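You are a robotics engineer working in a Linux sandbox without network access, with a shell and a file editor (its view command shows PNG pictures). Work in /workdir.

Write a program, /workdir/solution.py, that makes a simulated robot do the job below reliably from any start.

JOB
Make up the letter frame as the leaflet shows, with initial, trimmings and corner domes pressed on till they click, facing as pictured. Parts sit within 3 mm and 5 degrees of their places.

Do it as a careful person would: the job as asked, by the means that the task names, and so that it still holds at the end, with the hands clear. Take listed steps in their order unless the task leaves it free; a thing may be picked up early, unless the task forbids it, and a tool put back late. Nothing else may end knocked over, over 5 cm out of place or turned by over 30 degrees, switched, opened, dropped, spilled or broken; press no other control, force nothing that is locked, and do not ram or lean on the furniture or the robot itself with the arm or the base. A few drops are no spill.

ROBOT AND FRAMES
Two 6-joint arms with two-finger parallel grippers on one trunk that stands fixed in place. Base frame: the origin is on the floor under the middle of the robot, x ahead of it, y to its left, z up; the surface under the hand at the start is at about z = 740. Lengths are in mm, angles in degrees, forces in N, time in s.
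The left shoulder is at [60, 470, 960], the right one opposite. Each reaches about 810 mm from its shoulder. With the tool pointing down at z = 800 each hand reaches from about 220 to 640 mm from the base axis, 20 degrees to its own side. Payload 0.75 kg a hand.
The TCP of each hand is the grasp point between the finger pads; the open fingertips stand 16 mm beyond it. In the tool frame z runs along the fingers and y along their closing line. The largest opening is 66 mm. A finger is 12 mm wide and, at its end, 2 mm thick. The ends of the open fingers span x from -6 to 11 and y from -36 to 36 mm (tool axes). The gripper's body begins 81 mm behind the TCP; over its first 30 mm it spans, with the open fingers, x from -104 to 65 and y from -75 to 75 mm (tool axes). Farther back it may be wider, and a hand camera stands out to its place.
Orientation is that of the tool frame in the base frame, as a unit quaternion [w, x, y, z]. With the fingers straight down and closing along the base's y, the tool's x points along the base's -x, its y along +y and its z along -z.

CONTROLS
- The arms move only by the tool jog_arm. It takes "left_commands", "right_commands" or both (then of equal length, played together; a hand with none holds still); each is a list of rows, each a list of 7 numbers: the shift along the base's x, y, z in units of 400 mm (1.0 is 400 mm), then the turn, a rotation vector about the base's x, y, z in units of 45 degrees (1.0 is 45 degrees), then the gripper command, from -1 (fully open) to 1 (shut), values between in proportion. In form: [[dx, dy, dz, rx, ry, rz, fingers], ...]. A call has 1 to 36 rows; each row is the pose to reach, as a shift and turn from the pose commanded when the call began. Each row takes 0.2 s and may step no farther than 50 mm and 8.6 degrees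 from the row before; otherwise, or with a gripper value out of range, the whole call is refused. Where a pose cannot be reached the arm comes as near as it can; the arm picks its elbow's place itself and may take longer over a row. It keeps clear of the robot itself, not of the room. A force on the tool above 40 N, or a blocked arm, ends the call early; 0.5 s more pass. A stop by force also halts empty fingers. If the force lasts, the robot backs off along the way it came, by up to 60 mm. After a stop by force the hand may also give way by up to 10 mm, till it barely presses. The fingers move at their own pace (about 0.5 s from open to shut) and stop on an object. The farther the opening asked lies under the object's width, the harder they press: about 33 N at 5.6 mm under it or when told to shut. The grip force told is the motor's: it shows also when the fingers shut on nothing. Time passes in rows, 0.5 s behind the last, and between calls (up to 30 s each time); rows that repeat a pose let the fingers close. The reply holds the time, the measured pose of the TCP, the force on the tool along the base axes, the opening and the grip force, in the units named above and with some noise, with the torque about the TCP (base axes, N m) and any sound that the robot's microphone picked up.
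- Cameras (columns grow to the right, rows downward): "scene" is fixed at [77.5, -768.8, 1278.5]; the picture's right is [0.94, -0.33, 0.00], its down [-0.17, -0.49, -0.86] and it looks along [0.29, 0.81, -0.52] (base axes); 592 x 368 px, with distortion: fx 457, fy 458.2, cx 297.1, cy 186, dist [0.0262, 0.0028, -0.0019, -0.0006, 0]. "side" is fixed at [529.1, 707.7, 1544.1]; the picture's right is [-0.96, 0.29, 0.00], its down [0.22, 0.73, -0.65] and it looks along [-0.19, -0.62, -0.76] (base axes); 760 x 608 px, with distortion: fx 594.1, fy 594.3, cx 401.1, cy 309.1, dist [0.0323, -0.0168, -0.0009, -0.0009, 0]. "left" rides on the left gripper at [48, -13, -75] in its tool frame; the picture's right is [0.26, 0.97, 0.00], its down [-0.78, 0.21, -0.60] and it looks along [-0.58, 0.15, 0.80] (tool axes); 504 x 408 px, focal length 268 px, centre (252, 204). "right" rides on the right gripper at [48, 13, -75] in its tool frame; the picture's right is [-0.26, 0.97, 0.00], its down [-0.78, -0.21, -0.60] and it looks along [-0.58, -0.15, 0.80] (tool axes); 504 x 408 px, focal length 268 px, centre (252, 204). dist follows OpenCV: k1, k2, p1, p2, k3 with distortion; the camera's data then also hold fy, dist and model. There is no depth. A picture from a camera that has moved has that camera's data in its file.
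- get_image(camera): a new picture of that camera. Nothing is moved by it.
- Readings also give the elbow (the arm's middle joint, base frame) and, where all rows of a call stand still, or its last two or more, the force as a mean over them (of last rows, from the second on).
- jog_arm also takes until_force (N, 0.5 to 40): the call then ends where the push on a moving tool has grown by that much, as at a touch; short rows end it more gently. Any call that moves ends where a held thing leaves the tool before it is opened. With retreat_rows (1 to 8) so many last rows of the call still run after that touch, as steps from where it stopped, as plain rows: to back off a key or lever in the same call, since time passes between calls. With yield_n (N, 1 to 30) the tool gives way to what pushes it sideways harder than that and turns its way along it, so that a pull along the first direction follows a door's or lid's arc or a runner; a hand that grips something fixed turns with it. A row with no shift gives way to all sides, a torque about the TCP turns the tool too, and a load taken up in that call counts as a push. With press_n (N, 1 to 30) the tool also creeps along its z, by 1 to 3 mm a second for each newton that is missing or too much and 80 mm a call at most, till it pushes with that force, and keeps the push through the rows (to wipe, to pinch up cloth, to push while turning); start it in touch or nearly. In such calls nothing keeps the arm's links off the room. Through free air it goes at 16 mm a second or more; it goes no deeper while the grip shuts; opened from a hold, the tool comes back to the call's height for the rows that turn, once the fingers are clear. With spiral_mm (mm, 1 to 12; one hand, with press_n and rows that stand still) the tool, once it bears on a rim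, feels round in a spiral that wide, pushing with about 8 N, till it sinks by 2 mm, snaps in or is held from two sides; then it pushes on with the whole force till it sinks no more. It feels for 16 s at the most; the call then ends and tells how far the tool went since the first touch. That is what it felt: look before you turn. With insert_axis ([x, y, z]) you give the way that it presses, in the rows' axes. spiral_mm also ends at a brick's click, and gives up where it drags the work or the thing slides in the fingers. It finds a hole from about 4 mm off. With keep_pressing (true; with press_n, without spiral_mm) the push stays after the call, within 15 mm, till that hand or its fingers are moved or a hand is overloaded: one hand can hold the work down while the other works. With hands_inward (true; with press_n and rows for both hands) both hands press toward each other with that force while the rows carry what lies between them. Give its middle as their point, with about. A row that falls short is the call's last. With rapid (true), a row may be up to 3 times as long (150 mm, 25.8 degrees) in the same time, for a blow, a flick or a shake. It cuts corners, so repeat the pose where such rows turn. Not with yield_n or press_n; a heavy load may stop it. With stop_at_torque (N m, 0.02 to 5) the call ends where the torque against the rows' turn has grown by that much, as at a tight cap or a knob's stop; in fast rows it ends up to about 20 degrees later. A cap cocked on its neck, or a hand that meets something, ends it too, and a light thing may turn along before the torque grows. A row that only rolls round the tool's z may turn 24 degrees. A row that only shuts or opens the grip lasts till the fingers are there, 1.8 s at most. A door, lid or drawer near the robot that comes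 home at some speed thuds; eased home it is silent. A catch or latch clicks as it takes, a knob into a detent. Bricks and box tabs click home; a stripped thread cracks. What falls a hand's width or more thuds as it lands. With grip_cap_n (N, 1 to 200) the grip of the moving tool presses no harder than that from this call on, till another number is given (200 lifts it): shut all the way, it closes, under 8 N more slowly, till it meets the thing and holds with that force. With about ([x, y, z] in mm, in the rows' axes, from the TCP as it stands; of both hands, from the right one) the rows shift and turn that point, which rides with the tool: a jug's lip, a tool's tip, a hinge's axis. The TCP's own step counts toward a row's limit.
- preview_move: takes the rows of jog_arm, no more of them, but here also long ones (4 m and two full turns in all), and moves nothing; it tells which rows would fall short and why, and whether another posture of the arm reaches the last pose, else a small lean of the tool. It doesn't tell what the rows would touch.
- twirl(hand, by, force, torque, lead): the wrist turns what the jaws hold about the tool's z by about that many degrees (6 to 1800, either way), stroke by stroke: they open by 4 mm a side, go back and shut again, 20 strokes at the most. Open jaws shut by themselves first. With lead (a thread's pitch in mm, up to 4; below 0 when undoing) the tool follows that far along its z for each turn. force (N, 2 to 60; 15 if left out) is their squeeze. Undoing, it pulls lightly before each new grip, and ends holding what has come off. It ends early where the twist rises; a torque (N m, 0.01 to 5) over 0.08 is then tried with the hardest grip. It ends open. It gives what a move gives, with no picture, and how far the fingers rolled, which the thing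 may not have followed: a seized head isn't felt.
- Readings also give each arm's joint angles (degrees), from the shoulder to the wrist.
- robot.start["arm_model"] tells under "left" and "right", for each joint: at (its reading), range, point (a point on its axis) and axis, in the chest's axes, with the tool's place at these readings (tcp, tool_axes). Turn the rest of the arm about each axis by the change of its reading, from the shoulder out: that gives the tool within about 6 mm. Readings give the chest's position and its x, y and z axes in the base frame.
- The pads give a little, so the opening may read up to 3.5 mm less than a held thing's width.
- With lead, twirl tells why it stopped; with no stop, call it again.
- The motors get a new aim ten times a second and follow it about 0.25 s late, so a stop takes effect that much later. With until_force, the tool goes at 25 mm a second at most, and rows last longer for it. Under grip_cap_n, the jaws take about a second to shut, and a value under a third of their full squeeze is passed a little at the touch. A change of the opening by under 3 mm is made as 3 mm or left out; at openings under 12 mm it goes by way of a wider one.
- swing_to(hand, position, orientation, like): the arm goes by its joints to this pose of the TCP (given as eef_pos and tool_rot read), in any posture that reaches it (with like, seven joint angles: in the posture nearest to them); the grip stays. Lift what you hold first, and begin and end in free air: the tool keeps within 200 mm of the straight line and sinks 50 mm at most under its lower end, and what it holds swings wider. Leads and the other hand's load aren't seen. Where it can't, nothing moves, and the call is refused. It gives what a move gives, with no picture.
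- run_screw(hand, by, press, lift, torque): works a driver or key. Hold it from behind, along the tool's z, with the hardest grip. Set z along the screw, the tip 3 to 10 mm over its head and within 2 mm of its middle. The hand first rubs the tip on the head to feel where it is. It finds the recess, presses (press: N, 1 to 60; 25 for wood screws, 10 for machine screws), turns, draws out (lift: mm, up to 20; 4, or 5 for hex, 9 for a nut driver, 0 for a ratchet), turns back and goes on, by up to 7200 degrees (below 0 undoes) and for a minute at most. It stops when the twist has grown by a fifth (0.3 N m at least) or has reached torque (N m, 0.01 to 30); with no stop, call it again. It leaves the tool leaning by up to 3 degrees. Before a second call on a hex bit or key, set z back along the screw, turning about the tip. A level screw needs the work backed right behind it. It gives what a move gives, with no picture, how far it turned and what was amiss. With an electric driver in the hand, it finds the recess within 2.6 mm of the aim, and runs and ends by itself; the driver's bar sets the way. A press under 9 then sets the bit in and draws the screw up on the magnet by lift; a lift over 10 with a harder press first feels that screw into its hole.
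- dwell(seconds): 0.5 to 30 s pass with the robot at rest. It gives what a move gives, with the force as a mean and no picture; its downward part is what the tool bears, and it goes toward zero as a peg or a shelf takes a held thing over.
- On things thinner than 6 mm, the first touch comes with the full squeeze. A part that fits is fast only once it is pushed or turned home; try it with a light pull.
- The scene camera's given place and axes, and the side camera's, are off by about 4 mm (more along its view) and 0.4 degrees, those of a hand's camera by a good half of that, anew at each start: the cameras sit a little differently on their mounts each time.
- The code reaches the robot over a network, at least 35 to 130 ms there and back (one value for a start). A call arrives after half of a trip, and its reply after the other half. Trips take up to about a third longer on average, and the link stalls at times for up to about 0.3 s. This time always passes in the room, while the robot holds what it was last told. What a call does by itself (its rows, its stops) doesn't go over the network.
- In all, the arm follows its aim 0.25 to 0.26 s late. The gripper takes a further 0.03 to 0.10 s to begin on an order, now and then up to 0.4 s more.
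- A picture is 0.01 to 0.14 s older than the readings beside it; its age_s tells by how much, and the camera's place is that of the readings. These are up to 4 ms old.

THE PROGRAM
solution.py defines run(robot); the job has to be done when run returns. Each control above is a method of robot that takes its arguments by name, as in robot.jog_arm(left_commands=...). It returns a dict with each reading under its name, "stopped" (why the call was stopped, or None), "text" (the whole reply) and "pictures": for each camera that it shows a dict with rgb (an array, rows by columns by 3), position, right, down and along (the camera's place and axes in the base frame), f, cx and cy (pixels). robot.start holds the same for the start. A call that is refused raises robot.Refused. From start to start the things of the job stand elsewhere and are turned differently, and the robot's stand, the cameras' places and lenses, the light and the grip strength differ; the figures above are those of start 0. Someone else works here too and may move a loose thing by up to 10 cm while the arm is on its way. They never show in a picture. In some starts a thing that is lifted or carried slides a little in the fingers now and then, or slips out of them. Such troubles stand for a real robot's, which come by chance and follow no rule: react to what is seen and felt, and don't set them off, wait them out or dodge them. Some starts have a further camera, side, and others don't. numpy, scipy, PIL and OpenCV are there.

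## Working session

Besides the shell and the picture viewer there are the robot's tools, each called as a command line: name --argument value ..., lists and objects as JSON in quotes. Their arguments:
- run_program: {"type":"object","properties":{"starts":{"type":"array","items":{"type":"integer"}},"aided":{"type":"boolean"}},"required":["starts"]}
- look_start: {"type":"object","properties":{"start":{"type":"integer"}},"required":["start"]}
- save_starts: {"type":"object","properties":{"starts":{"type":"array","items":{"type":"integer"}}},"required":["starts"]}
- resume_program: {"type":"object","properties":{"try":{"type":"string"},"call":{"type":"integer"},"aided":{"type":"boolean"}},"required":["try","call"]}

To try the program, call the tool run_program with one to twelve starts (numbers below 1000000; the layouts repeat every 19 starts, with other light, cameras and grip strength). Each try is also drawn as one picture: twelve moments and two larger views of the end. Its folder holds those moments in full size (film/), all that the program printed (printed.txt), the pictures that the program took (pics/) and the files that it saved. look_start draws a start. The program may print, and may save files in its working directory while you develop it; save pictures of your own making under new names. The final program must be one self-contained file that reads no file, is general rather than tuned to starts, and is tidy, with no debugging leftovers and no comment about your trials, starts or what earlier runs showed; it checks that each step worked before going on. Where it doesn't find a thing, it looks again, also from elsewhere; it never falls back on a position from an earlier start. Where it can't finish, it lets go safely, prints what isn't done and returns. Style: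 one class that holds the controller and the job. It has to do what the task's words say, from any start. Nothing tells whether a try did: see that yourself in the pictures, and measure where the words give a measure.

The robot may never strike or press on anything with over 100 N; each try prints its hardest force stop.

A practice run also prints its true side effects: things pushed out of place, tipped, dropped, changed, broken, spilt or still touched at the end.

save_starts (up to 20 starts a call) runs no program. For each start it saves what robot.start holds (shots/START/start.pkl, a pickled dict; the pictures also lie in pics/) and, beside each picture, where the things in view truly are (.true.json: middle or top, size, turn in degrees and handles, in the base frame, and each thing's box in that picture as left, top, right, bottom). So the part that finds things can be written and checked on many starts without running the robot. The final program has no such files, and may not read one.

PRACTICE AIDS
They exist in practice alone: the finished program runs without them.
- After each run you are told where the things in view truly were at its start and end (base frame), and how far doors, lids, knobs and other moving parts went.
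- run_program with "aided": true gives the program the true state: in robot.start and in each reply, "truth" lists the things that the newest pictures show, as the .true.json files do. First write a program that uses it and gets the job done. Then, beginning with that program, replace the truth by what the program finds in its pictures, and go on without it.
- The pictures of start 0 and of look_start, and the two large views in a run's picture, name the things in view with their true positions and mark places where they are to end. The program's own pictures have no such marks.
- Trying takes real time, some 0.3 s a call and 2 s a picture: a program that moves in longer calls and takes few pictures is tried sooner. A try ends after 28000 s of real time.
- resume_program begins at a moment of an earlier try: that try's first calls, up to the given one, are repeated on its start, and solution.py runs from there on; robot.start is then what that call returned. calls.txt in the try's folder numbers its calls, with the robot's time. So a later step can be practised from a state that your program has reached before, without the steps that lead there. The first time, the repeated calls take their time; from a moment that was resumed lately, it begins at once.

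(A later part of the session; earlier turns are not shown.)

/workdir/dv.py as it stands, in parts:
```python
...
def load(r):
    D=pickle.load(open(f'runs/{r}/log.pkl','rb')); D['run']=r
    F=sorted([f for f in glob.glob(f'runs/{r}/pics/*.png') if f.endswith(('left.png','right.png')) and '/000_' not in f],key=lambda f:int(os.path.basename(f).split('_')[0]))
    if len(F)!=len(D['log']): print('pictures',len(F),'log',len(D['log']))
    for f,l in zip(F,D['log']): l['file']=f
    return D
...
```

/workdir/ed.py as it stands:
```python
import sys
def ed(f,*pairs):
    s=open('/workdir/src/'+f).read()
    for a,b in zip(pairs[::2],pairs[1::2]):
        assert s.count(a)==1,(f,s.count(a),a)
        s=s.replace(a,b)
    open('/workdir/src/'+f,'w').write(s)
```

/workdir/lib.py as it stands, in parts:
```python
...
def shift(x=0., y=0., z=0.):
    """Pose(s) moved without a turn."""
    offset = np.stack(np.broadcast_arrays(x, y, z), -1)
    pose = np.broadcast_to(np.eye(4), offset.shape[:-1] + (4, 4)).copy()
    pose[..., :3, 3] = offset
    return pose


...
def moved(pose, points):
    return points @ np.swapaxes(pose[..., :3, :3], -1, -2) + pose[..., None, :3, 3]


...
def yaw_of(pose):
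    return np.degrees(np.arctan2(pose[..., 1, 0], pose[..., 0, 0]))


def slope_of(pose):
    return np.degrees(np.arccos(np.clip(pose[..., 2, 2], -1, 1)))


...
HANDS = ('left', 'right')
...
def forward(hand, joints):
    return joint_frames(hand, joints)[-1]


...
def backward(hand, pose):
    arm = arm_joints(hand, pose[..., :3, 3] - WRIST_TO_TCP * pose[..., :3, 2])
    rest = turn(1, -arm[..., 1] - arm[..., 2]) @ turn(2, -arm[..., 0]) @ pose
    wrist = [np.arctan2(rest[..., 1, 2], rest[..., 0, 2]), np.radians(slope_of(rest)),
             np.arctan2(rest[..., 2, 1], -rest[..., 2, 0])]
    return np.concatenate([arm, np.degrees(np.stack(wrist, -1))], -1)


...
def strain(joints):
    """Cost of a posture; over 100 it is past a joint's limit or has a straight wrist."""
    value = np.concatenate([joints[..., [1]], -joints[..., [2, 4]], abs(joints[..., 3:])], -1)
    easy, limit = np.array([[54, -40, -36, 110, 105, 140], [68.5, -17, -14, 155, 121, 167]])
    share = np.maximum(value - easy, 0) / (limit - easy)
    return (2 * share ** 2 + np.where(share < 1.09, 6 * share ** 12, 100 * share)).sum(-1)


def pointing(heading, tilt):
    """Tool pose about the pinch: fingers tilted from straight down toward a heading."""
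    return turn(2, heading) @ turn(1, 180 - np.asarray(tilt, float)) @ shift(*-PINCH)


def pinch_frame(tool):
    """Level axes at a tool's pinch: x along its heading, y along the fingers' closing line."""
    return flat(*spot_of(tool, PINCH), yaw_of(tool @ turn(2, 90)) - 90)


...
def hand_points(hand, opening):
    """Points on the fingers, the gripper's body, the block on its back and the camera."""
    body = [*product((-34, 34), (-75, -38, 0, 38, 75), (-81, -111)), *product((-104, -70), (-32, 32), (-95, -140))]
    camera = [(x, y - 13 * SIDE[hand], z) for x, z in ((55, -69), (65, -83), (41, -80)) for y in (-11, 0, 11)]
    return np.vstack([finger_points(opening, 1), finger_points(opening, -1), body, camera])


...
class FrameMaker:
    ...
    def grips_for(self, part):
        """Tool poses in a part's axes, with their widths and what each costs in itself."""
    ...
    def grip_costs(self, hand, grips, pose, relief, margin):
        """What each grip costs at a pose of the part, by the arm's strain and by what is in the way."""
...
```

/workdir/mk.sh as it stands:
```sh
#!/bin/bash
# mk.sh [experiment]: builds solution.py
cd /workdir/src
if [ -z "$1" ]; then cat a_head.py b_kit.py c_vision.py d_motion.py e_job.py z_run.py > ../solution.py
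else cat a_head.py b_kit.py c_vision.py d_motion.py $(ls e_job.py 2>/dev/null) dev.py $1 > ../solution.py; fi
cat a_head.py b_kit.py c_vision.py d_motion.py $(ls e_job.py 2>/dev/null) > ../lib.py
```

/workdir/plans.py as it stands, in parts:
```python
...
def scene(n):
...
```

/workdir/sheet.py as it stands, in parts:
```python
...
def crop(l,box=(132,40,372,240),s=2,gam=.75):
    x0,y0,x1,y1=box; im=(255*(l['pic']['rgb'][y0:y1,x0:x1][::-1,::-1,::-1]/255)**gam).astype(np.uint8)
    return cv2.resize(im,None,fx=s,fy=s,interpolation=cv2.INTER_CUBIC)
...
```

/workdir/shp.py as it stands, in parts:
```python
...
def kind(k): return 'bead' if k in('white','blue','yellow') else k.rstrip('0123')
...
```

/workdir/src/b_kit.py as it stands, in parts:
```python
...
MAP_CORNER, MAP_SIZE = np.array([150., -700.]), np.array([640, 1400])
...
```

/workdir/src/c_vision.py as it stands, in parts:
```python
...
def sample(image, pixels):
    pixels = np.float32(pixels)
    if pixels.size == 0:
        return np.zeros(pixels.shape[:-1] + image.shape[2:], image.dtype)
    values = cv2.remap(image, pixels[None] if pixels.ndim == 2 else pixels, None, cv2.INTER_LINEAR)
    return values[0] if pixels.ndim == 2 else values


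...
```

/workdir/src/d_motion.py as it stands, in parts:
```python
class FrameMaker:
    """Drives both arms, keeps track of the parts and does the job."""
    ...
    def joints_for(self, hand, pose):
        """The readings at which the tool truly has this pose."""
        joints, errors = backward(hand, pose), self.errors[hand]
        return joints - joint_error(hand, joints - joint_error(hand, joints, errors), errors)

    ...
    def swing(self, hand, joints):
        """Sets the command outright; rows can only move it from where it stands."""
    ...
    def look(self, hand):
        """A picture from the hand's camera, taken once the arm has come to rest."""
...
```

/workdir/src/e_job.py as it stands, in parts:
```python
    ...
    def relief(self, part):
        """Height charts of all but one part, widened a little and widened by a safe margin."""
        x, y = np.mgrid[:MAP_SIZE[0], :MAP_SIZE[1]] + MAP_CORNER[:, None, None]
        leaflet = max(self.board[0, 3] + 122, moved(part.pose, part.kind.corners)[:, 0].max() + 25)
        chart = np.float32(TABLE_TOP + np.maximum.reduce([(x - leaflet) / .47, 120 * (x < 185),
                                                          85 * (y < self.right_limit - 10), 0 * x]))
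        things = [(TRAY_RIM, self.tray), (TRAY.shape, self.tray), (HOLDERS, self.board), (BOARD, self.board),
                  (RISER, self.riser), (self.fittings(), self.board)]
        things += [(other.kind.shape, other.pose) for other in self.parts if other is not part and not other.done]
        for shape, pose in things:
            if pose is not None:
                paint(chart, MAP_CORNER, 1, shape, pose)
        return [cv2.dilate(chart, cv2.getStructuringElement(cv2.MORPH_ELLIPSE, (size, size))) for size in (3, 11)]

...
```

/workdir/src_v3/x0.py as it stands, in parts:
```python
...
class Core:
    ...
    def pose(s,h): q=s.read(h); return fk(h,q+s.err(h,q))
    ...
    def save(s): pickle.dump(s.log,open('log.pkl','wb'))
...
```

```bash
cd /workdir && sed -n 301,600p src/e_job.py
```

```text
        in_tool = inverse(tool) @ (gripped if score > .25 else centred)
        self.held = Record(hand=hand, part=part, pose=in_tool, first_pose=in_tool, width=width,
                           edges=traced(view, kind.shape, tool @ in_tool))
        self.rise(hand, 12 + 10 * part.askew, 4)
        return True

    def feel_level(self, hand, tool, level, opening):
        """Touches the support with the open fingertips; gives how much higher it is than was thought."""
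        tips = np.vstack([finger_points(opening, side)[:6] for side in (1, -1)])
        lowest = moved(tool, tips)[:, 2]
        tip = tips[lowest < lowest.min() + .3].mean(0)
        self.lower_onto(hand, shift(z=level - lowest.min()) @ tool, tip)
        return self.bear_down(hand, tip, [(4, np.inf)], level - 7) + TOUCH_GIVE - level

    def set_lightly(self, pose):
        """Lowers the held part till it bears; gives how much higher than this pose that is."""
        hand, point = self.held.hand, self.held.pose[:3, 3]
        self.lower_onto(hand, self.tool_for(shift(z=1) @ pose), point)
        return self.bear_down(hand, point, [(3.5, np.inf)], pose[2, 3] - 6) + TOUCH_GIVE - pose[2, 3]

    def check_hold(self, view):
        """Follows the held part's sliding in the fingers; tells whether its pose is still well known."""
        held, kind, tool = self.held, self.held.part.kind, self.tool(self.held.hand)
        frame, first = pinch_frame(tool), tool @ held.first_pose
        pose, score = follow(view, held.edges, first, [.3, .05, 1.5, .1, 3, kind.swivel], frame)
        _, tipped, turned = frame[:3, :3].T @ rotation_between(first, pose)
        self.trace('hover', score, (inverse(frame) @ (pose - first))[[0, 2], 3], tipped, turned, self.now[f'{held.hand}_gripper_width'])
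        if not self.still_holding():
            raise InterruptedError(f'the {kind.name} slipped out of the fingers')
        if score > .3:
            held.pose = inverse(tool) @ pose
        return score > .3 and abs(tipped) < 10 and abs(turned) < 3 and norm((pose - first)[:3, 3]) < 4

    def still_holding(self):
        return self.held is not None and self.now[f'{self.held.hand}_gripper_width'] > .5 * self.held.width

    def let_go(self, hand, opening):
        self.held = None
        self.play(hand, [self.aim[hand]] * 4, opening)
        self.rise(hand, 35, 7)

    def put_down(self, pose):
        hand, part = self.held.hand, self.held.part
        self.travel(hand, shift(z=30) @ pose @ inverse(self.held.pose))
        sure = self.check_hold(self.look(hand))
        rise = self.set_lightly(pose)
        self.trace('down', rise)
        part.pose, part.suspect = pose, part.askew or not sure or abs(rise) > 3.5
        part.regrips, part.askew = part.regrips + (not part.askew), False
        self.let_go(hand, self.held.width + 10)

    def set_aside(self):
        """Puts the held part down wherever that is easiest."""
        held, relief = self.held, self.relief(self.held.part)
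        grips = Record(poses=inverse(held.pose)[None], widths=np.array([held.width]))
        self.put_down(min(self.resting_places(held.part, relief),
                          key=lambda rest: self.grip_costs(held.hand, grips, rest, relief, 10)[0]))

    def recover(self):
        """After a stop: frees the hand, and notes where a part that slipped out has fallen."""
        hand, held = self.active, self.held
        self.note(self.robot.dwell(seconds=1))
        if self.still_holding():
            self.rise(hand, 20)
            return self.set_aside()
        if held:
            pose = self.tool(hand) @ held.pose
            held.part.pose = self.lying(held.part.kind, *pose[:2, 3], yaw_of(pose))
            held.part.suspect = True
        self.let_go(hand, self.now[f'{hand}_gripper_width'] + 10)

    # ------------------------------------------------------------ fitting a part

    def feel_goal(self, goal, raised):
        """Sharpens the held part's place by setting it on the peg beside its hole, and by the sight of a pin."""
        hand, kind = self.held.hand, self.held.part.kind
        view = self.look(hand)
        self.check_hold(view)
        rise = self.set_lightly(goal @ raised @ shift(*5 * self.held.pose[1, :3]))
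        self.rise(hand, 10 - min(rise, 0), 4)
        felt = shift(z=rise if abs(rise) < 4 else 0) @ goal
        if kind.shape is not DOME:
            self.trace('felt', rise)
            return felt
        seen, score = best_fit([view], PIN_IN_HOLE, NEARBY @ felt, [3, 3, .01, .01, .01, .01], None, (3, 2, 1.3, .9, .7))
        self.trace('felt', rise, score, (inverse(pinch_frame(self.tool(hand))) @ (seen - felt))[:2, 3])
        return seen if score > .6 else felt

    def tool_for(self, pose):
        """The tool pose that brings the held part to a pose; one that has tipped is levelled if the arm allows."""
        held = self.held
        levelled, as_gripped = pose @ inverse(held.pose), pose @ inverse(held.first_pose)
        as_gripped[:3, 3] += pose[:3, 3] - spot_of(as_gripped, held.pose[:3, 3])
        strains = strain(self.joints_for(held.hand, np.array([levelled, as_gripped])))
        return levelled if strains[0] < strains[1] + 4 else as_gripped

    def set_on_pegs(self, ending):
        """Lowers the held part on to its pegs, feeling round if it misses; tells whether it is on."""
        held, goal = self.held, self.board @ ending.place
        hand, kind = held.hand, held.part.kind
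        raised = shift(z=kind.peg) @ ending.lean
        self.travel(hand, shift(z=28) @ goal @ raised @ inverse(held.pose))
        if ending.early or kind.shape is DOME:
            goal = self.feel_goal(goal, raised)
        over, way = goal @ raised, 0
        top, home = over[2, 3], kind.clicks and kind.size < 60 and not ending.early
        floor = top - kind.peg + (-1.5 if home else ending.height)
        entered = top - 2 if ending.early else top - 3 if home or ending.toll else floor + 2.5
        forces = [(4, np.inf), (8, np.inf), (11, np.inf)]
        forces += [(force, entered) for force in range(14, int(.8 * kind.squeeze) + 1, 3) if home]
        for along, across in SEARCH:
            if not self.check_hold(self.look(hand)):
                break
            tool, point = self.tool_for(over), held.pose[:3, 3]
            self.lower_onto(hand, shift(*pinch_frame(tool)[:3, :3] @ [way * along, across, -.5]) @ tool, point)
            self.trace('at', (inverse(pinch_frame(tool)) @ np.r_[spot_of(self.tool(hand), point) - over[:3, 3], 0])[:3])
            height = self.bear_down(hand, point, forces, floor)
            self.trace('set', way * along, across, height - goal[2, 3], self.clicks)
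            if height < entered:
                return True
            way = way or (-1 if height > top - .5 else 1)
            self.rise(hand, top + 9 - height, 4)
        return False

    def press(self, part, crown, force, offset=(0, 0)):
        """Presses on a spot of a part with the shut fingertips, ever harder till it clicks."""
        heading, tilt = np.array(list(product(ALL_ROUND, range(0, 66, 5)))).T
        tips = finger_points(0, 1)
        contact = np.where(tilt[:, None] > 3, tips[0], tips[2])
        grips = Record(poses=turn(2, heading) @ turn(1, 180 - tilt) @ shift(*-contact.T), widths=0 * tilt,
                       costs=(tilt / 25) ** 2)
        costs = self.costs_at(grips, shift(*spot_of(part.pose, crown)), self.relief(part), 0)
        move = self.best_move(grips, costs + [[2 * (hand != self.active)] for hand in HANDS])
        hand, point = move.hand, inverse(move.grip)[:3, 3]
        self.travel(hand, shift(*spot_of(part.pose, crown) + [0, 0, 30]) @ move.grip, 20)
        pose, score = locate(self.look(hand), part.kind, part.pose, 2)
        spot = spot_of(pose if score > .55 and norm((pose - part.pose)[:2, 3]) < 3.5 else part.pose, crown)
        tool = shift(*spot) @ move.grip
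        self.set_fingers(hand, 0, grip_cap_n=200)
        self.lower_onto(hand, shift(*pinch_frame(tool)[:3, :3] @ [*offset, 1]) @ tool, point)
        height = self.bear_down(hand, point, [(push, np.inf) for push in range(6, force + 1, 5)],
                                self.board[2, 3] + crown[2] - 3)
        self.trace('pressed', hand, move.cost, score, (pose - part.pose)[:2, 3], offset, height - spot[2], self.clicks)
        self.rise(hand, 35)
        self.play(hand, [self.aim[hand]] * 3, 30)

    def straighten(self, part, twist):
        """Turns a part on its peg, as far toward a twist as one grip allows."""
        relief, grips = self.relief(part), self.grips_for(part)
        twist = np.clip(twist, -45, 45)
        move = self.best_move(grips, sum(self.costs_at(grips, part.pose @ turn(2, yaw), relief, 8) for yaw in (0, twist)))
        self.trace('straighten', move.hand, move.cost, twist)
        if move.cost < 100:
            self.travel(move.hand, shift(z=33) @ part.pose @ move.grip, move.width + 8)
            pose, _ = locate(self.look(move.hand), part.kind, part.pose, 2)
            self.lower_onto(move.hand, shift(z=1) @ pose @ move.grip, PINCH)
            self.set_fingers(move.hand, 0, grip_cap_n=part.kind.squeeze)
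            self.glide(move.hand, shift(z=1) @ pose @ turn(2, twist) @ move.grip, 2)
            self.trace('twisted', self.now[f'{move.hand}_gripper_width'])
            self.let_go(move.hand, move.width + 6)

    def facing_error(self, part, goal):
        """How far a part on its peg is turned from its place; None if it isn't seen there."""
        kind, views = part.kind, []
        pose, score = locate(self.look(self.active), kind, part.pose, 2)
        while score < .6 or norm((pose - goal)[:2, 3]) > 3.5:
            self.trace('unsure', score, (inverse(goal) @ pose)[:3, 3], wrapped(yaw_of(pose) - yaw_of(goal)))
            if len(views) == 2:
                return None
            views.append(self.close_view(kind, goal, views))
            pose, score = measure(views[-1], kind, part.pose)
        self.trace('placed', score, (inverse(goal) @ pose)[:3, 3], wrapped(yaw_of(pose) - yaw_of(goal)))
        return wrapped(yaw_of(pose) - yaw_of(goal)) if kind.period else 0

    def secure(self, part, goal, clicks):
        """Presses a part on its peg till it has clicked, and turns it as pictured; tells whether it is so."""
        kind, offsets, twists = part.kind, list(SEARCH[:5]), 0
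        while True:
            error = self.facing_error(part, goal)
            if error is None:
                return self.clicks > clicks
            part.pose = goal @ flat(0, 0, 1.5 * (self.clicks == clicks), error)
            if kind.size < 60 and abs(error) > 3 + twists / 2 and twists < 4 + abs(error) // 45:
                self.straighten(part, -error)
                twists += 1
            elif self.clicks == clicks and offsets:
                self.press(part, kind.crowns[0], 36, offsets.pop(0))
            else:
                break
        if self.clicks == clicks or abs(error) > 5:
            raise RuntimeError(f'the {kind.name} is on its peg but would not ' + ('turn' if self.clicks > clicks else 'click'))
        return True

    def bed_in(self, part, goal):
        """Sees that the card or a moulding lies flat on its pegs, tapping it down if not; tells whether it does."""
        kind = part.kind
        crowns = np.array(kind.crowns, float)
        span = crowns[0] - crowns[1]
        for taps in range(4):
            views = [self.close_view(kind, goal)]
            views.append(self.close_view(kind, goal, views))
            starts = [goal @ screw(np.r_[0, 0, lift, np.cross(span, [0, 0, 1]) / norm(span) * slope])
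                      for lift, slope in ((0, 0), (kind.peg, 0), (kind.peg / 2, 5), (kind.peg / 2, -5))]
            part.pose, score = best_fit(views, kind.shape, starts, [2, 2, 3, 3, 3, 2])
            gaps = moved(inverse(goal) @ part.pose, crowns) - crowns
            self.trace('bedded', score, gaps, slope_of(part.pose))
            if score < .5 or abs(gaps[:, :2]).max() > 4:
                break
            if gaps[:, 2].max() < 4:
                return True
            if taps < 3:
                self.press(part, crowns[gaps[:, 2].argmax()], 11)
        return False

    def advance(self, part, place, clicks):
        """Brings a part one move nearer to its place; gives its pose there once it sits right."""
        kind = part.kind
        if not self.inspect(part):
            self.survey(kind)
            return None
        goal = self.board @ place
        if kind.clicks and not part.askew and norm((part.pose - goal)[:2, 3]) < 3.5:
            return goal if self.secure(part, goal, clicks) else None
        move = self.plan(part, place)
        self.trace('plan', move.hand, move.cost, 'tilt', 180 - slope_of(move.grip), 'rest', (move.rest[:3, 3], yaw_of(move.rest))
                   if move.rest is not None else ('lean', slope_of(move.ending.lean), move.ending.early))
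        if move.cost > 100:
            raise RuntimeError(f'no grip brings the {kind.name} to its place')
        if not self.pick_up(part, move):
            part.suspect = True
            part.bad_grips.append(move.grip)
            if len(part.bad_grips) % 2 == 0:
                self.survey(kind)
        elif move.rest is not None:
            self.put_down(move.rest)
        elif self.set_on_pegs(move.ending):
            goal = self.board @ move.ending.place
            part.pose, part.suspect = goal, True
            self.let_go(move.hand, self.held.width + 6)
            if self.secure(part, goal, clicks) if kind.clicks else self.bed_in(part, goal):
                return goal
        else:
            part.bad_grips.append(move.grip)
            self.set_aside()
        return None

    def fit_part(self, name, place):
        """Does one step of the leaflet, trying again where something goes wrong."""
        clicks, stopped = self.clicks, False
        for _ in range(self.TRIES):
            try:
                if stopped:
                    self.recover()
                    stopped = False
                loose = [part for part in self.parts if part.kind.name == name and not part.done]
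                if all(part.pose is None for part in loose):
                    self.survey(KINDS[name])
                    continue
                part = min((part for part in loose if part.pose is not None),
                           key=lambda part: norm((part.pose - self.board @ place)[:2, 3]))
                goal = self.advance(part, place, clicks)
                if goal is not None:
                    part.pose, part.done = goal, True
                    return
            except (InterruptedError, self.robot.Refused) as stop:
                print(stop)
                self.trace('STOP', stop)
                stopped = True
        raise RuntimeError(f'the {name} would not go on')

    def trace(self, *values):
        pass

    def withdraw(self):
        """Puts down what is still held and takes the hand clear."""
        for _ in range(3):
            try:
                if self.held:
                    self.recover()
                if self.active:
                    self.park(self.active)
                return
            except (InterruptedError, self.robot.Refused) as stop:
                print(stop)

    def do_job(self):
        try:
            self.prepare()
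            while not self.survey() and self.surveys < 3:
                print('Not all parts were seen; looking again.')
            for name, *place in STEPS:
                self.fit_part(name, flat(*place))
        except (RuntimeError, InterruptedError, self.robot.Refused) as trouble:
            print('Stopped:', trouble)
        self.withdraw()
        missing = [part.kind.name for part in self.parts if not part.done]
        print('Not done: ' + ', '.join(missing) if missing else 'The frame is made up.')
```

```bash
cd /workdir && cat src/dev.py src/e15.py src/e12.py src/z_run.py; cat tr.py; cat plans.py
```

```text
# ---- development wrapper
import pickle, time, traceback
np.set_printoptions(precision=2,suppress=True,linewidth=220)
class Tap:
    def __init__(s,robot): s.r=robot; s.start=robot.start; s.Refused=robot.Refused; s.n=0; s.last=None
    def __getattr__(s,k):
        def f(**kw):
            s.n+=1; r=getattr(s.r,k)(**kw); s.last=r
            if k!='get_image':
                for ln in r['text'].split('\n'):
                    if not ln.startswith(('left','right','chest','time_s','stops so')): OUT.append(f'   >> {s.n} {ln[:200]}')
            return r
        return f
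OUT=[]
def fmt(v):
    if isinstance(v,(float,np.floating)): return f'{v:.2f}'
    if isinstance(v,(tuple,list)): return '('+' '.join(map(fmt,v))+')'
    if isinstance(v,np.ndarray): return '['+' '.join(f'{x:.1f}' for x in v.ravel())+']'
    return str(v)
class Dev(FrameMaker):
    TRIES=7
    def __init__(s,robot): s.log=[]; s.tag=''; s.truth=None; s.pushes=None; super().__init__(Tap(robot))
    def trace(s,*v): OUT.append(f'{s.robot.n} '+' '.join(map(fmt,v)))
    def look(s,hand):
        import sys
        v=super().look(hand); r=s.robot.last; s.truth=r.get('truth'); v.n=s.robot.n; f=sys._getframe(1); tag=f.f_code.co_name
        while f.f_code.co_name in ('look_at','close_view','<listcomp>'): f=f.f_back; tag=f.f_code.co_name
        s.log.append(dict(n=s.robot.n,tag=tag,name=s.tag,hand=hand,q=s.readings(hand),now={k:v for k,v in s.now.items() if k.startswith(hand)},err=s.errors[hand].copy(),board=s.board.copy(),w=s.now[hand+'_gripper_width'],truth=s.truth,green=s.green[hand],focal=v.focal,
                          held=s.held and (s.held.part.kind.name,s.held.pose.copy()),parts=[(p.kind.name,None if p.pose is None else p.pose.copy(),p.done) for p in s.parts],tray=s.tray,riser=s.riser))
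        return v
    inject=None; fails=0; allowed=2
    def play(s,hand,path,opening=None,**k):
        import sys
        if s.inject is not None and s.held and sys._getframe(2).f_code.co_name=='set_on_pegs' and sys._getframe(1).f_code.co_name=='travel':
            rng,s.inject=s.inject,None; P=(inverse(s.board)@s.tool(hand,path)@s.held.pose)[:,:2,3]; over=np.nonzero((abs(P)<[130,105]).all(1))[0]
            i=int(rng.choice(over if len(over) else len(path))); i=max(min(i,len(path)-3)-2,0)
            super().play(hand,path[:i+1]); super().play(hand,path[i:i+4],s.held.width+14); super().play(hand,[s.aim[hand]]*2); super().play(hand,[s.aim[hand]]*5,0)
            raise InterruptedError('injected drop')
        try: super().play(hand,path,opening,**k)
        finally:
            if s.pushes is not None: s.pushes.append((*(spot_of(s.tool(hand),s.pp)-s.p0),s.now[hand+'_ft_force'][2]))
    def bear_down(s,hand,point,forces,floor):
        s.pp=point; s.p0=spot_of(s.tool(hand),point); s.pushes=[]
        try: return super().bear_down(hand,point,forces,floor)
        finally: s.trace('   push',' '.join(f'{p[2]:.1f}/{p[3]:.0f}' for p in s.pushes),'side',np.array(s.pushes[-1][:2])); s.pushes=None
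    def tell(s,name):
        key=name.split()[-1]; s.trace('truth',[(np.array(x['centre']),x['yaw'],x['tilt']) for x in s.truth or [] if key in x['name'] and abs(x['centre'][1]-s.board[1,3])<160 and abs(x['centre'][0]-s.board[0,3])<140])
    def inspect(s,part):
        sus=part.suspect; r=super().inspect(part)
        if sus or part.askew or not r: s.tell(part.kind.name)
        return r
    def fit_part(s,name,place):
        s.tag=name; s.trace('=====',name,place[:2,3],'cpu',round(time.process_time()))
        try: super().fit_part(name,place)
        except Exception as e:
            s.trace('FAILED',e); print('FAILED',name,str(e)[:80]); s.fails+=1
            if not isinstance(e,RuntimeError): OUT.append(traceback.format_exc())
            if s.fails>s.allowed: raise
            if s.held: s.recover()
    def share_out(s,chart,sought):
        r=super().share_out(chart,sought); s.trace('survey',r,[(p.kind.name[:7],None if p.pose is None else np.r_[p.pose[:2,3],yaw_of(p.pose)].round()) for p in s.parts if not p.done]); return r
    def closeups(s):
        s.tag='end'
        for u,v in ((0,-47),(-60,10),(60,0)): s.look_at(moved(s.board,circle(30,10,u,v)),150)
        s.look_at(moved(s.board,circle(100,10)),300); s.withdraw()
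    def prepare(s):
        super().prepare()
        for h in HANDS:
            M=[project(Record(pose=camera_pose(h,x.joints,s.errors[h]),**vars(x)),moved(s.board,PEGS)[x.numbers])-x.pixels for x in s.sightings if x.hand==h]
            s.trace(h,len(M),'rms',float(np.sqrt((np.vstack(M)**2).mean())),s.errors[h][:12],s.errors[h][24:])
        s.trace('board',s.board[:3,3],yaw_of(s.board))
    def save(s):
        open('trace.txt','w').write('\n'.join(OUT)+'\n')
        pickle.dump(dict(log=s.log,errors=s.errors,board=s.board,sight=s.sightings,start=s.robot.start.get('truth')),open('log.pkl','wb'))
def drops(s,order,seed):
    s.survey(); s.allowed=8; s.TRIES=5; rng=np.random.default_rng(seed)
    for i in order:
        name,*pl=STEPS[i]; s.inject=rng; s.fit_part(name,flat(*pl))
    s.closeups()
def sprigs(s):
    s.survey(); part=[p for p in s.parts if p.kind.name=='leaf sprig'][0]; kind=part.kind; s.tag=kind.name
    G=[(0,u,t,1.) for u in (-6,-4) for t in (0,20,40,55)]+[(180,u,t,1.) for u in (0,-2) for t in (-10,-25)]+[(0,-4,t,2.5) for t in (20,40)]+[(0,-2,t,1.) for t in (55,40,20,0)]+[(0,-5,t,.7) for t in (30,45)]
    for hd,u,t,c in G:
        s.trace('=====','sprig',hd,u,t,c); kind.grips=[((u,0),14,[hd],[t],0)]; kind.clearance=c; part.bad_grips=[]; part.suspect=False
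        try:
            if not s.inspect(part): s.survey(kind); continue
            if part.askew: kind.grips=[((-4,0),14,[0],[20],0)]
            g=s.grips_for(part); move=s.best_move(g,s.costs_at(g,part.pose,s.relief(part),14)); s.trace('plan',move.hand,move.cost)
            if part.askew: move=s.plan(part,flat(59,-50,0,0))
            if move.cost>100: continue
            T=lambda: s.trace('true',[(np.array(x['centre']),x['yaw'],x['tilt']) for x in s.truth or [] if 'sprig' in x['name']])
            T()
            if not s.pick_up(part,move): continue
            T(); h=move.hand; s.check_hold(s.look(h)); pose=part.pose if move.rest is None else move.rest; r=s.set_lightly(pose)
            s.trace('down',r,s.bear_down(h,s.held.pose[:3,3],[(f,np.inf) for f in (8,11,14)],pose[2,3]-6)-pose[2,3]-r); s.check_hold(s.look(h)); s.let_go(h,26)
        except InterruptedError as e: s.trace('STOP',e); s.recover()
def run(robot):
    b=Dev(robot)
    try:
        b.prepare(); b.prepare=lambda:0; card=[t['centre'] for t in robot.start.get('truth') or [] if t['name']=='mount card']; at=lambda x,y: bool(card) and norm(np.array(card[0][:2])-[x,y])<8
        if at(267,70): drops(b,range(12),1)
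        elif at(291,-28): sprigs(b)
        elif at(240,144): drops(b,[12,13,14,15,16,17,18,19,2,3,5,6,10,11],2)
        else: b.do_job(); b.closeups()
    except Exception as e: OUT.append(traceback.format_exc()); print('CRASH',str(e)[:100])
    finally: b.save(); print('calls',b.robot.n,'pictures',len(b.log),'cpu',round(time.process_time()))
def run(robot):
    b=Dev(robot)
    try: b.do_job()
    except Exception: traceback.print_exc()
    finally: b.save(); print('calls',b.robot.n,'pictures',len(b.log),'cpu',round(time.process_time()))


def run(robot):
    FrameMaker(robot).do_job()
import sys,re
# compact trace: one line per pick
L=open(f'runs/{sys.argv[1]}/trace.txt').read().split('\n'); lo,hi=(int(sys.argv[2]),int(sys.argv[3])) if len(sys.argv)>2 else (0,10**9); o=''; n=0
for l in L:
    m=re.match(r'\s*(>> )?(\d+) +(.*)',l)
    if not m: continue
    n=int(m[2]); t=m[3]
    if not lo<=n<=hi: continue
    t=re.sub(r'(?<![\d])-0\.0\b','0',t); t=re.sub(r'\b0\.(\d)',r'.\1',t); t=t.replace('heard: ','*').replace(' rest None','').replace(' lean 0','').replace('.00','')
    if t.startswith('====='): o+=f'\n{n} '+t[4:]
    elif t.startswith('inspect'): o+=f'\n  {n} '+re.sub(r'inspect [a-z ]+','I ',t)
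    elif t.startswith('survey'): o+=f'\n  {n} '+t[:12]
    elif t.startswith('push'):
        if '-v' in sys.argv or len(t.split())>8: o+=' | '+t[5:].replace(' side','')
    elif t.startswith(('hover','placed','FAILED')): o+=f'\n      {n} '+t
    else: o+=' | '+t
print(o)
from inst import *
import json
B={0:(437,70),1:(490,73),2:(532,66),3:(442,70),4:(547,64),5:(541,-74),6:(439,53),7:(493,80),8:(491,22),9:(488,68),10:(484,69),11:(589,17),12:(440,-30),13:(441,-19),14:(541,14),15:(543,17),16:(537,-22),17:(495,123),18:(593,76)}
NAME=dict(large='large rose',small='small rose',medium='medium rose',dome='corner dome',sprig='leaf sprig',fly='butterfly',white='white bead',blue='blue bead',yellow='yellow bead')
ERR=dict(zip([12,11,5,9,2,0,2,14,0,12,14,16,0],pickle.load(open('errs.pkl','rb'))))
import glob
for d in sorted(glob.glob('runs/02[2-9]_*')):
    try: L=pickle.load(open(d+'/log.pkl','rb'))
    except Exception: continue
    k=int(d.split('start')[1])%19; B[k]=tuple(L['board'][:2,3]); ERR[k]=L['errors']
def scene(n):
    T={}
    for f in glob.glob(f'shots/{n}/pics/*.true.json'):
        j=json.load(open(f)); j=j if isinstance(j,list) else j.get('things') or list(j.values())[0]
        for t in j: T[(t['name'],*t['centre'])]=t
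    M=[t for t in T.values() if t['name']=='corner dome']; c=np.mean([t['centre'] for t in M],0); tray=flat(c[0],c[1],744,M[0]['yaw'])@inverse(flat(332.5,-254,744,-97))
    b=FrameMaker.__new__(FrameMaker); b.board=flat(*B[n],748,-90); b.riser=None; b.active=None; b.parts=[]; b.errors=ERR.get(n,{h:np.zeros(30) for h in HANDS})
    def add(name,pose): b.parts.append(Record(kind=KINDS[name],pose=pose,done=False,regrips=0,suspect=False,askew=False,bad_grips=[]))
    for k,(x,y,a) in REF.items(): add(NAME[k.rstrip('0123')],tray@flat(x,y,744,dict(white=300,blue=30,yellow=40).get(k,a)-97))
    for t in T.values():
        nm={'mount card':'card','dotted initial':'initial'}.get(t['name'],t['name'])
        if nm in('card','initial','long moulding','short moulding'): add(nm,flat(*t['centre'][:2],t['foot_top_z'][0],t['yaw']))
    b.tray=tray@flat(377,-259.5,744,-97); b.right_limit=moved(b.tray,TRAY_RIM.solids[0])[:,1].min()-10
    return b
if __name__=='__main__':
  for n in map(int,sys.argv[1:]) if sys.argv[1:] else range(19):
    b=scene(n); o=f'{n:2d} '; t=time.time()
    for name,*pl in STEPS:
        place=flat(*pl); L=[p for p in b.parts if p.kind.name==name and not p.done]
        if not L: o+=' ?'+name; continue
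        part=min(L,key=lambda p:norm((p.pose-b.board@place)[:2,3])); o+=' '+''.join(w[0] for w in name.split())+':'
        if name=='card': b.riser=part.pose
        for i in range(3):
            m=b.plan(part,place); tl=180-slope_of(m.grip); o+=f"{m.hand[0].upper()}{'-' if m.grip[2,0]>1e-3 else ''}{tl:.0f}"+('>' if m.rest is not None else (f'l{slope_of(m.ending.lean):.0f}' if slope_of(m.ending.lean)>1 else '')+'e'*m.ending.early)
            if m.rest is None or m.cost>100: o+=f'({m.cost:.0f})' if m.cost>7 else ''; break
            part.pose=m.rest; part.regrips+=1
        part.done=True; part.pose=b.board@place
    print(o,f'{time.time()-t:.0f}s',flush=True)
```

```bash
cd /workdir && python3 - <<'E'
from ed import ed
ed('e_job.py','120 * (x < 185)','92 * (x < 185)')
E
./mk.sh e15.py && python3 plans.py 6 3 0 12 13
```

```text
 6  c:L-5(102) i:L0 yb:R30 wb:R20 bb:R15 lr:R20 sr:R20 mr:R10 sr:R0>L0 lr:R35 b:R0>L0 ls:R10>L10 lm:L-10 lm:L-5 sm:L-5 sm:L-15 cd:L40 cd:R20 cd:R40 cd:R5 3s
 3  c:L0 i:L0 yb:R30 wb:R20 bb:R15 lr:R20 sr:R15 mr:R-5 sr:R0>L0 lr:R35 b:R0>L0 ls:R10>L10 lm:L-5 lm:L0 sm:L0 sm:L-25 cd:L20 cd:R20 cd:R40 cd:R-5 2s
 0  c:L0 i:L0 yb:R30 wb:R20 bb:R20 lr:R25 sr:R20 mr:R-10 sr:R0>L0 lr:R35 b:R0>L0 ls:R10>L15 lm:L-10 lm:L-5 sm:L-5 sm:L-25 cd:L30 cd:R20 cd:R40 cd:R-5 3s
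12  c:R10 i:R15 yb:R-5 wb:R0 bb:R5 lr:R5 sr:R0 mr:R5 sr:R-15 lr:R15 b:R35 ls:R10 lm:L-25 lm:L5 sm:L0 sm:L-5>R0 cd:R40 cd:R5 cd:R15 cd:R10 2s
13  c:R10 i:R15 yb:R10 wb:R0 bb:R5 lr:R5 sr:R0 mr:R5 sr:R20 lr:R15 b:R35 ls:R10 lm:L30 lm:L5 sm:L0 sm:L-5>R0 cd:R45 cd:R5 cd:R20 cd:R-5 2s
```

```bash
cd /workdir && cat why.py; cat > t60.py <<'E'
from plans import *
b=scene(6); part=[p for p in b.parts if p.kind.name=='card'][0]; b.riser=part.pose
print(part.pose.round(1), b.board[:3,3])
relief,grips=b.relief(part),b.grips_for(part)
for hand in HANDS:
    tools=part.pose@grips.poses
    st=strain(backward(hand,tools))
    c=b.grip_costs(hand,grips,part.pose,relief,14)
    for i in np.argsort(c+grips.costs)[:12]:
        pts=hand_points(hand,66); W=moved(tools[i],pts); H=W[:,2]-5*(pts[:,2]<-30); d=sample(relief[0],W[:,1::-1]-MAP_CORNER[::-1])-H
        print(hand,grips.poses[i][:2,3].round(0),round(180-slope_of(grips.poses[i])),round(yaw_of(pinch_frame(tools[i]))),st[i].round(1),c[i].round(1),d.max().round(1),pts[d.argmax()].round(0),W[d.argmax()].round(0))
E
python3 t60.py
```

```text
from plans import *
def upto(n,idx):
    b=scene(n)
    for i,(name,*pl) in enumerate(STEPS):
        place=flat(*pl); part=min([p for p in b.parts if p.kind.name==name and not p.done],key=lambda p:norm((p.pose-b.board@place)[:2,3]))
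        if name=='card': b.riser=part.pose
        if i==idx: return b,part,place
        part.done=True; part.pose=b.board@place
if __name__=='__main__':
    b,part,place=upto(18,17); rel=b.relief(part); g=b.grips_for(part); h='right'
    print((b.board@place)[:3,3])
    for lean in (0,5,10):
      for ht in (3,5):
        best=[]
        for yaw in range(0,360,30):
            pose=b.board@place@shift(z=ht)@turn(0,lean)@turn(2,yaw); T=pose@g.poses; J=backward(h,T); st=strain(J)
            for k in np.argsort(st)[:8]: best.append((round(st[k],1),J[k].round(1).tolist(),round(180-slope_of(g.poses[k])),round(180-slope_of(T[k])),round(float(b.grip_costs(h,Record(poses=g.poses[k:k+1],widths=g.widths[k:k+1]),pose,rel,6)[0]))))
        best.sort(); print(lean,ht,best[0],best[3],sep='\n    ')
    c=b.costs_at(g,part.pose,rel,14); print(sorted(set((180-slope_of(g.poses[(c<100).any(0)])).round())))
[[  1.   -0.2   0.  240. ]
 [  0.2   1.    0.  144. ]
 [  0.    0.    1.  750. ]
 [  0.    0.    0.    1. ]] [440.27  68.55 748.  ]
left [-0. -4.] 0 -81 0.0 102.0 29.5 [-10. -63. -42.] [180. 120. 808.]
left [-0. -5.] 5 -81 0.0 102.0 30.5 [-10. -63. -42.] [181. 116. 807.]
left [-0. -3.] 5 -81 0.1 102.1 31.8 [ 32. -63. -42.] [173. 166. 805.]
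left [ -0. -19.] 0 -81 0.0 102.0 29.5 [-10. -63. -42.] [182. 106. 808.]
left [-0. 11.] 0 -81 0.0 102.0 31.0 [ 23. -52. -40.] [184. 169. 806.]
left [ -0. -18.] 5 -81 0.0 102.0 31.8 [ 32. -63. -42.] [175. 151. 805.]
left [-0. 10.] 5 -81 0.0 102.0 30.5 [-10. -63. -42.] [178. 131. 807.]
left [ -0. -20.] 5 -81 0.0 102.0 30.5 [-10. -63. -42.] [183. 101. 807.]
left [-0. -6.] 10 -81 0.0 102.0 31.8 [-10. -63. -42.] [181. 111. 805.]
left [-0. 12.] 5 -81 0.1 102.1 32.5 [ 23. -52. -40.] [183. 174. 805.]
left [-0.  9.] 10 -81 0.0 102.0 31.8 [-10. -63. -42.] [179. 126. 805.]
left [ -0. -21.] 10 -81 0.0 102.0 31.8 [-10. -63. -42.] [184.  96. 805.]
right [ -0. -15.] 20 99 0.2 102.2 26.8 [-10.  63. -42.] [181. 114. 810.]
right [ -0. -16.] 25 99 0.0 102.0 27.3 [-10.  63. -42.] [182. 109. 810.]
right [  0. -29.] 15 99 0.2 102.2 26.8 [-10.  63. -42.] [183. 104. 810.]
right [-0. -1.] 25 99 0.2 102.2 27.3 [-10.  63. -42.] [179. 124. 810.]
right [ -0. -30.] 20 99 0.0 102.0 26.8 [-10.  63. -42.] [183.  99. 810.]
right [-0. -3.] 30 99 0.0 102.0 28.2 [-10.  63. -42.] [180. 119. 809.]
right [  0. -14.] 15 99 0.7 102.7 26.8 [-10.  63. -42.] [180. 119. 810.]
right [-0. -0.] 20 99 0.6 102.6 41.0 [ 32.  63. -42.] [185.  90. 796.]
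right [ -0. -18.] 30 99 0.0 102.0 28.2 [-10.  63. -42.] [182. 105. 809.]
right [ -0. -31.] 25 99 0.0 102.0 27.3 [-10.  63. -42.] [184.  95. 810.]
right [ -0. -37.] 15 -81 0.2 102.2 22.9 [ 32. -63. -42.] [180. 117. 814.]
right [ -0. -23.] 20 -81 0.1 102.1 30.2 [-10. -63. -42.] [185.  88. 801.]
```

```bash
cd /workdir && ls shots/6/pics/ && cat shots/6/pics/000_scene.true.json | head -c 1500
```

```text
000_left.json
000_left.png
000_left.true.json
000_right.json
000_right.png
000_right.true.json
000_scene.json
000_scene.png
000_scene.true.json
000_side.json
000_side.png
000_side.true.json
{"time_s": 0.0, "things": [{"name": "long moulding", "centre": [378.0, 240.0, 746.0], "size": [230.0, 22.0, 12.0], "yaw": -8.0, "tilt": 0, "foot_top_z": [740.0, 752.0], "box": [216, 130, 306, 145]}, {"name": "short moulding", "centre": [325.0, 302.0, 746.0], "size": [180.0, 22.0, 12.0], "yaw": 0.0, "tilt": 0, "foot_top_z": [740.0, 752.0], "box": [202, 119, 266, 136]}, {"name": "long moulding", "centre": [370.0, 368.0, 746.0], "size": [230.0, 22.0, 12.0], "yaw": 0.0, "tilt": 0, "foot_top_z": [740.0, 752.0], "box": [207, 104, 290, 122]}, {"name": "short moulding", "centre": [370.0, 451.0, 746.0], "size": [180.0, 22.0, 12.0], "yaw": -171.0, "tilt": 0, "foot_top_z": [740.0, 752.0], "box": [213, 94, 245, 106]}, {"name": "mount card", "centre": [240.0, 144.0, 752.0], "size": [58.0, 84.0, 4.0], "yaw": 9.0, "tilt": 0, "foot_top_z": [750.0, 754.0], "box": [195, 153, 228, 180]}, {"name": "dotted initial", "centre": [247.0, -26.0, 746.0], "size": [47.0, 68.0, 12.0], "yaw": 167.0, "tilt": 0, "foot_top_z": [740.0, 752.0], "box": [211, 203, 237, 231]}, {"name": "corner dome", "centre": [355.0, -166.0, 751.0], "size": [16.0, 16.0, 13.0], "yaw": -87.0, "tilt": 0, "foot_top_z": [744.0, 757.0], "box": [287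, 250, 295, 260]}, {"name": "corner dome", "centre": [365.0, -340.0, 751.0], "size": [16.0, 16.0, 13.0], "yaw": -87.0, "tilt": 0, "foot_top_z": [744.0, 757.0], "box": [318, 325, 327, 337]}, {"name": "corner dome", "centre": [418.0, -220.0, 751.0], "size": [16.0, 16.0, 13.0], "yaw": -87.0, "ti
```

```bash
cd /workdir && python3 -c "
from PIL import Image
a=Image.open('shots/6/pics/000_scene.png').crop((60,40,360,280)).resize((900,720),Image.LANCZOS)
b=Image.open('shots/6/pics/000_side.png'); print(b.size)
c=Image.new('RGB',(1660,720)); c.paste(a,(0,0)); c.paste(b,(900,0)); c.save('v.png')"; grep -n "preview" -r src/*.py src_v*/*.py | head
```

```text
(760, 608)
```

View /workdir/v.png

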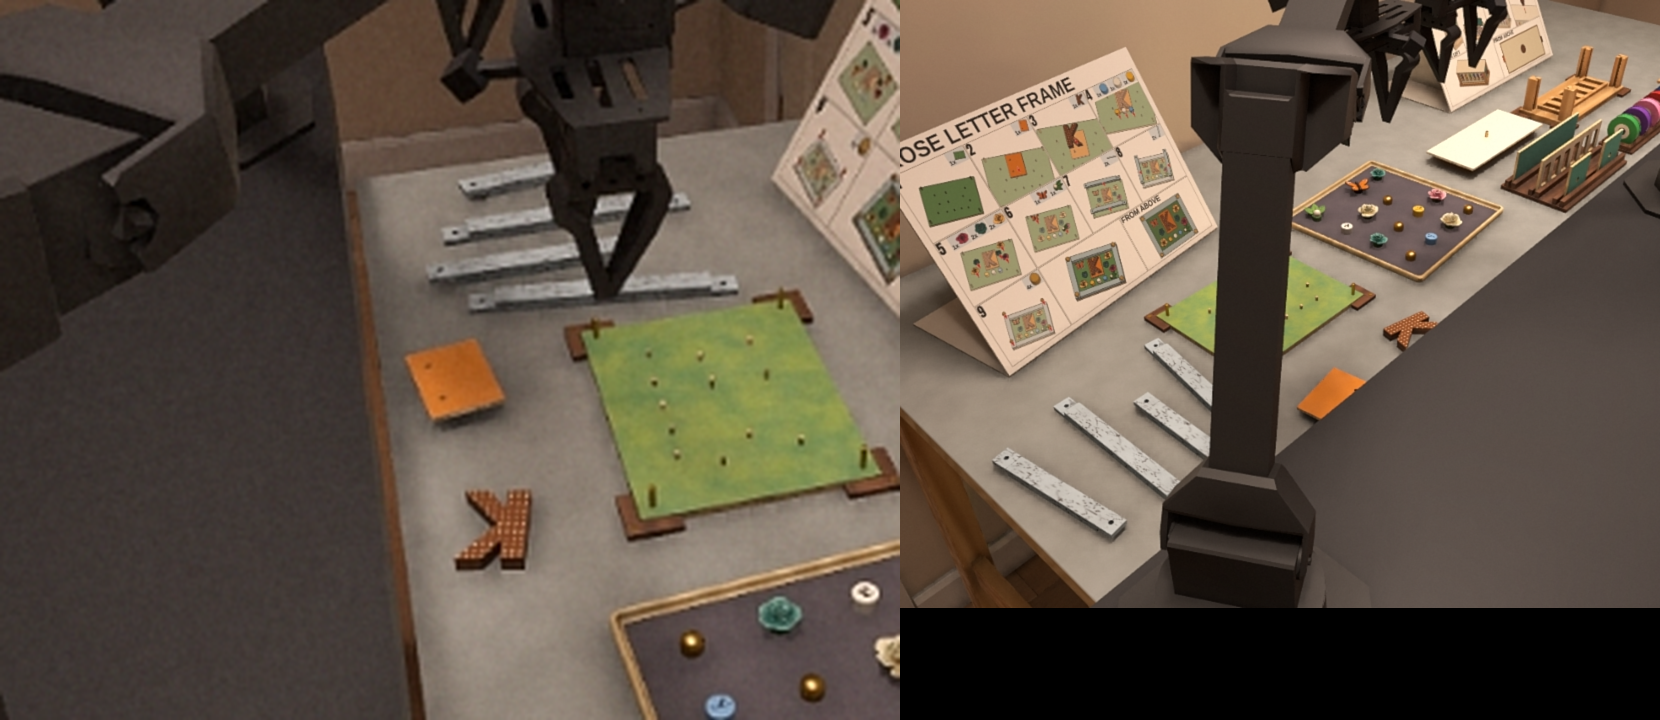

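```bash
cd /workdir && cat > src/e16.py <<'E'
def run(robot):
    b=FrameMaker(robot); h='left'
    b.swing(h,backward(h,shift(330,144,900)@pointing(-81,0)))
    for z,g in ((752,-1),(752,1),(790,-1),(830,-1),(860,-1)):
        rows=[[0,0,(z-900)/400,0,0,0,g]]+[[-(60+4*i)/400,0,(z-900)/400,0,0,0,g] for i in range(24)]
        print(z,g,robot.preview_move(left_commands=rows)['text'][:700])
    b.swing(h,backward(h,shift(270,144,930)@pointing(180,10))); b.look(h)
    b.swing(h,backward(h,shift(330,44,870)@pointing(-150,20))); b.look(h)
E
./mk.sh e16.py
```

```text
(no output)
```

run_program --starts '[6]' --aided true

```text
start 6: the program ran to its end; ended at 9 s after 13 calls; force stops 0; side effects: none; picture: runs/024_start6/film.png
truly, at the start (base frame, mm): long moulding middle [378.0, 240.0, 746.0], turned -8.0 degrees; short moulding middle [325.0, 302.0, 746.0], turned 0.0 degrees; long moulding middle [370.0, 368.0, 746.0], turned 0.0 degrees; short moulding middle [370.0, 451.0, 746.0], turned -171.0 degrees; mount card middle [240.0, 144.0, 752.0], turned 9.0 degrees; dotted initial middle [247.0, -26.0, 746.0], turned 167.0 degrees; corner dome middle [355.0, -166.0, 751.0], turned -87.0 degrees; corner dome middle [365.0, -340.0, 751.0], turned -87.0 degrees; corner dome middle [418.0, -220.0, 751.0], turned -87.0 degrees; corner dome middle [481.0, -275.0, 751.0], turned -87.0 degrees; large rose middle [478.0, -217.0, 755.0], turned -87.0 degrees; large rose middle [362.0, -282.0, 755.0], turned -17.0 degrees; small rose middle [414.0, -163.0, 753.0], turned -57.0 degrees; small rose middle [545.0, -329.0, 753.0], turned 53.0 degrees; medium rose middle [425.0, -336.0, 754.0], turned -77.0 degrees; leaf sprig middle [542.0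, -161.0, 753.0], turned -37.0 degrees
truly, at the end (base frame, mm): long moulding middle [378.0, 240.0, 746.0], turned -8.0 degrees; short moulding middle [325.0, 302.0, 746.0], turned 0.0 degrees; long moulding middle [370.0, 368.0, 746.0], turned 0.0 degrees; short moulding middle [370.0, 451.0, 746.0], turned -171.0 degrees; mount card middle [240.0, 144.0, 752.0], turned 9.0 degrees; dotted initial middle [247.0, -26.0, 746.0], turned 167.0 degrees; corner dome middle [355.0, -166.0, 751.0], turned -87.0 degrees; corner dome middle [365.0, -340.0, 751.0], turned -87.0 degrees; corner dome middle [418.0, -220.0, 751.0], turned -87.0 degrees; corner dome middle [481.0, -275.0, 751.0], turned -87.0 degrees; large rose middle [478.0, -217.0, 755.0], turned -87.0 degrees; large rose middle [362.0, -282.0, 755.0], turned -17.0 degrees; small rose middle [414.0, -163.0, 753.0], turned -57.0 degrees; small rose middle [545.0, -329.0, 753.0], turned 53.0 degrees; medium rose middle [425.0, -336.0, 754.0], turned -77.0 degrees; leaf sprig middle [542.0, -161.0, 753.0], turned -37.0 degrees
752 -1 left hand would fall short: row 11, 12, 13, 14, 15, 16, 17, 18, 19, 20, 21, 22, 23, 24, 25 (row 11: the arm would meet the robot's body; short by 6.0 mm and 0.0 degrees; no clear posture reaches the last pose from here)
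752 1 left hand would fall short: row 11, 12, 13, 14, 15, 16, 17, 18, 19, 20, 21, 22, 23, 24, 25 (row 11: the arm would meet the robot's body; short by 6.0 mm and 0.0 degrees; no clear posture reaches the last pose from here)
790 -1 left hand would fall short: row 12, 13, 14, 15, 16, 17, 18, 19, 20, 21, 22, 23, 24, 25 (row 12: the arm would meet the robot's body; short by 6.0 mm and 0.0 degrees; no clear posture reaches the last pose from here)
830 -1 left hand would fall short: row 17, 18, 19, 20, 21, 22, 23, 24, 25 (row 17: the arm would meet the robot's body; short by 7.0 mm and 0.0 degrees; no clear posture reaches the last pose from here; it does with the tool turned by [-5.0, 30.0, 0.0] degrees about the base axes)
860 -1 every row is in reach
```

```bash
cd /workdir && cat > t61.py <<'E'
from plans import *
E=list(pickle.load(open('errs.pkl','rb')))+[pickle.load(open(d+'/log.pkl','rb'))['errors'] for d in sorted(glob.glob('runs/02[23]_*'))]
b=scene(6)
for e in E:
    b.errors=e; o=''
    for h,hd,t in (('left',-81,0),('right',99,20),('right',-81,15)):
        T=shift(240,144,753)@pointing(hd,t); N=forward(h,b.joints_for(h,T)); P=hand_points(h,66); a=moved(T,P); c=moved(N,P)
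        o+=f'   {a[a[:,2]<836,0].min():.0f} {c[c[:,2]<836,0].min():.0f}'
    print(o)
for z,x in ((752,236),(790,232),(830,212)):
    a=moved(shift(x,144,z)@pointing(-81,0),hand_points('left',66)); print(z,[(zz,a[a[:,2]<zz,0].min().round()) for zz in (828,833,838,843,848)])
E
python3 t61.py; ls runs/024_start6/pics
```

```text
   173 172   175 176   158 150
   173 172   175 177   158 146
   173 173   175 181   158 151
   173 158   175 176   158 151
   173 158   175 189   158 143
   173 174   175 178   158 141
   173 177   175 168   158 133
   173 173   175 170   158 131
   173 174   175 177   158 153
   173 172   175 175   158 149
   173 174   175 171   158 131
   173 173   175 180   158 154
   173 174   175 176   158 152
   173 170   175 165   158 123
   173 174   175 183   158 156
   173 176   175 179   158 147
   173 171   175 181   158 152
   173 172   175 175   158 136
   173 173   175 175   158 137
   173 175   175 175   158 149
   173 173   175 178   158 147
   173 172   175 175   158 136
   173 170   175 188   158 159
   173 171   175 180   158 143
   173 174   175 171   158 138
   173 171   175 165   158 124
   173 173   175 178   158 147
   173 171   175 189   158 160
   173 174   175 171   158 138
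752 [(828, np.float64(169.0)), (833, np.float64(169.0)), (838, np.float64(169.0)), (843, np.float64(169.0)), (848, np.float64(157.0))]
790 [(828, np.float64(183.0)), (833, np.float64(183.0)), (838, np.float64(183.0)), (843, np.float64(178.0)), (848, np.float64(165.0))]
830 [(828, np.float64(177.0)), (833, np.float64(176.0)), (838, np.float64(174.0)), (843, np.float64(172.0)), (848, np.float64(170.0))]
000_left.json
000_left.png
000_right.json
000_right.png
000_scene.json
000_scene.png
000_side.json
000_side.png
010_left.json
010_left.png
014_left.json
014_left.png
```

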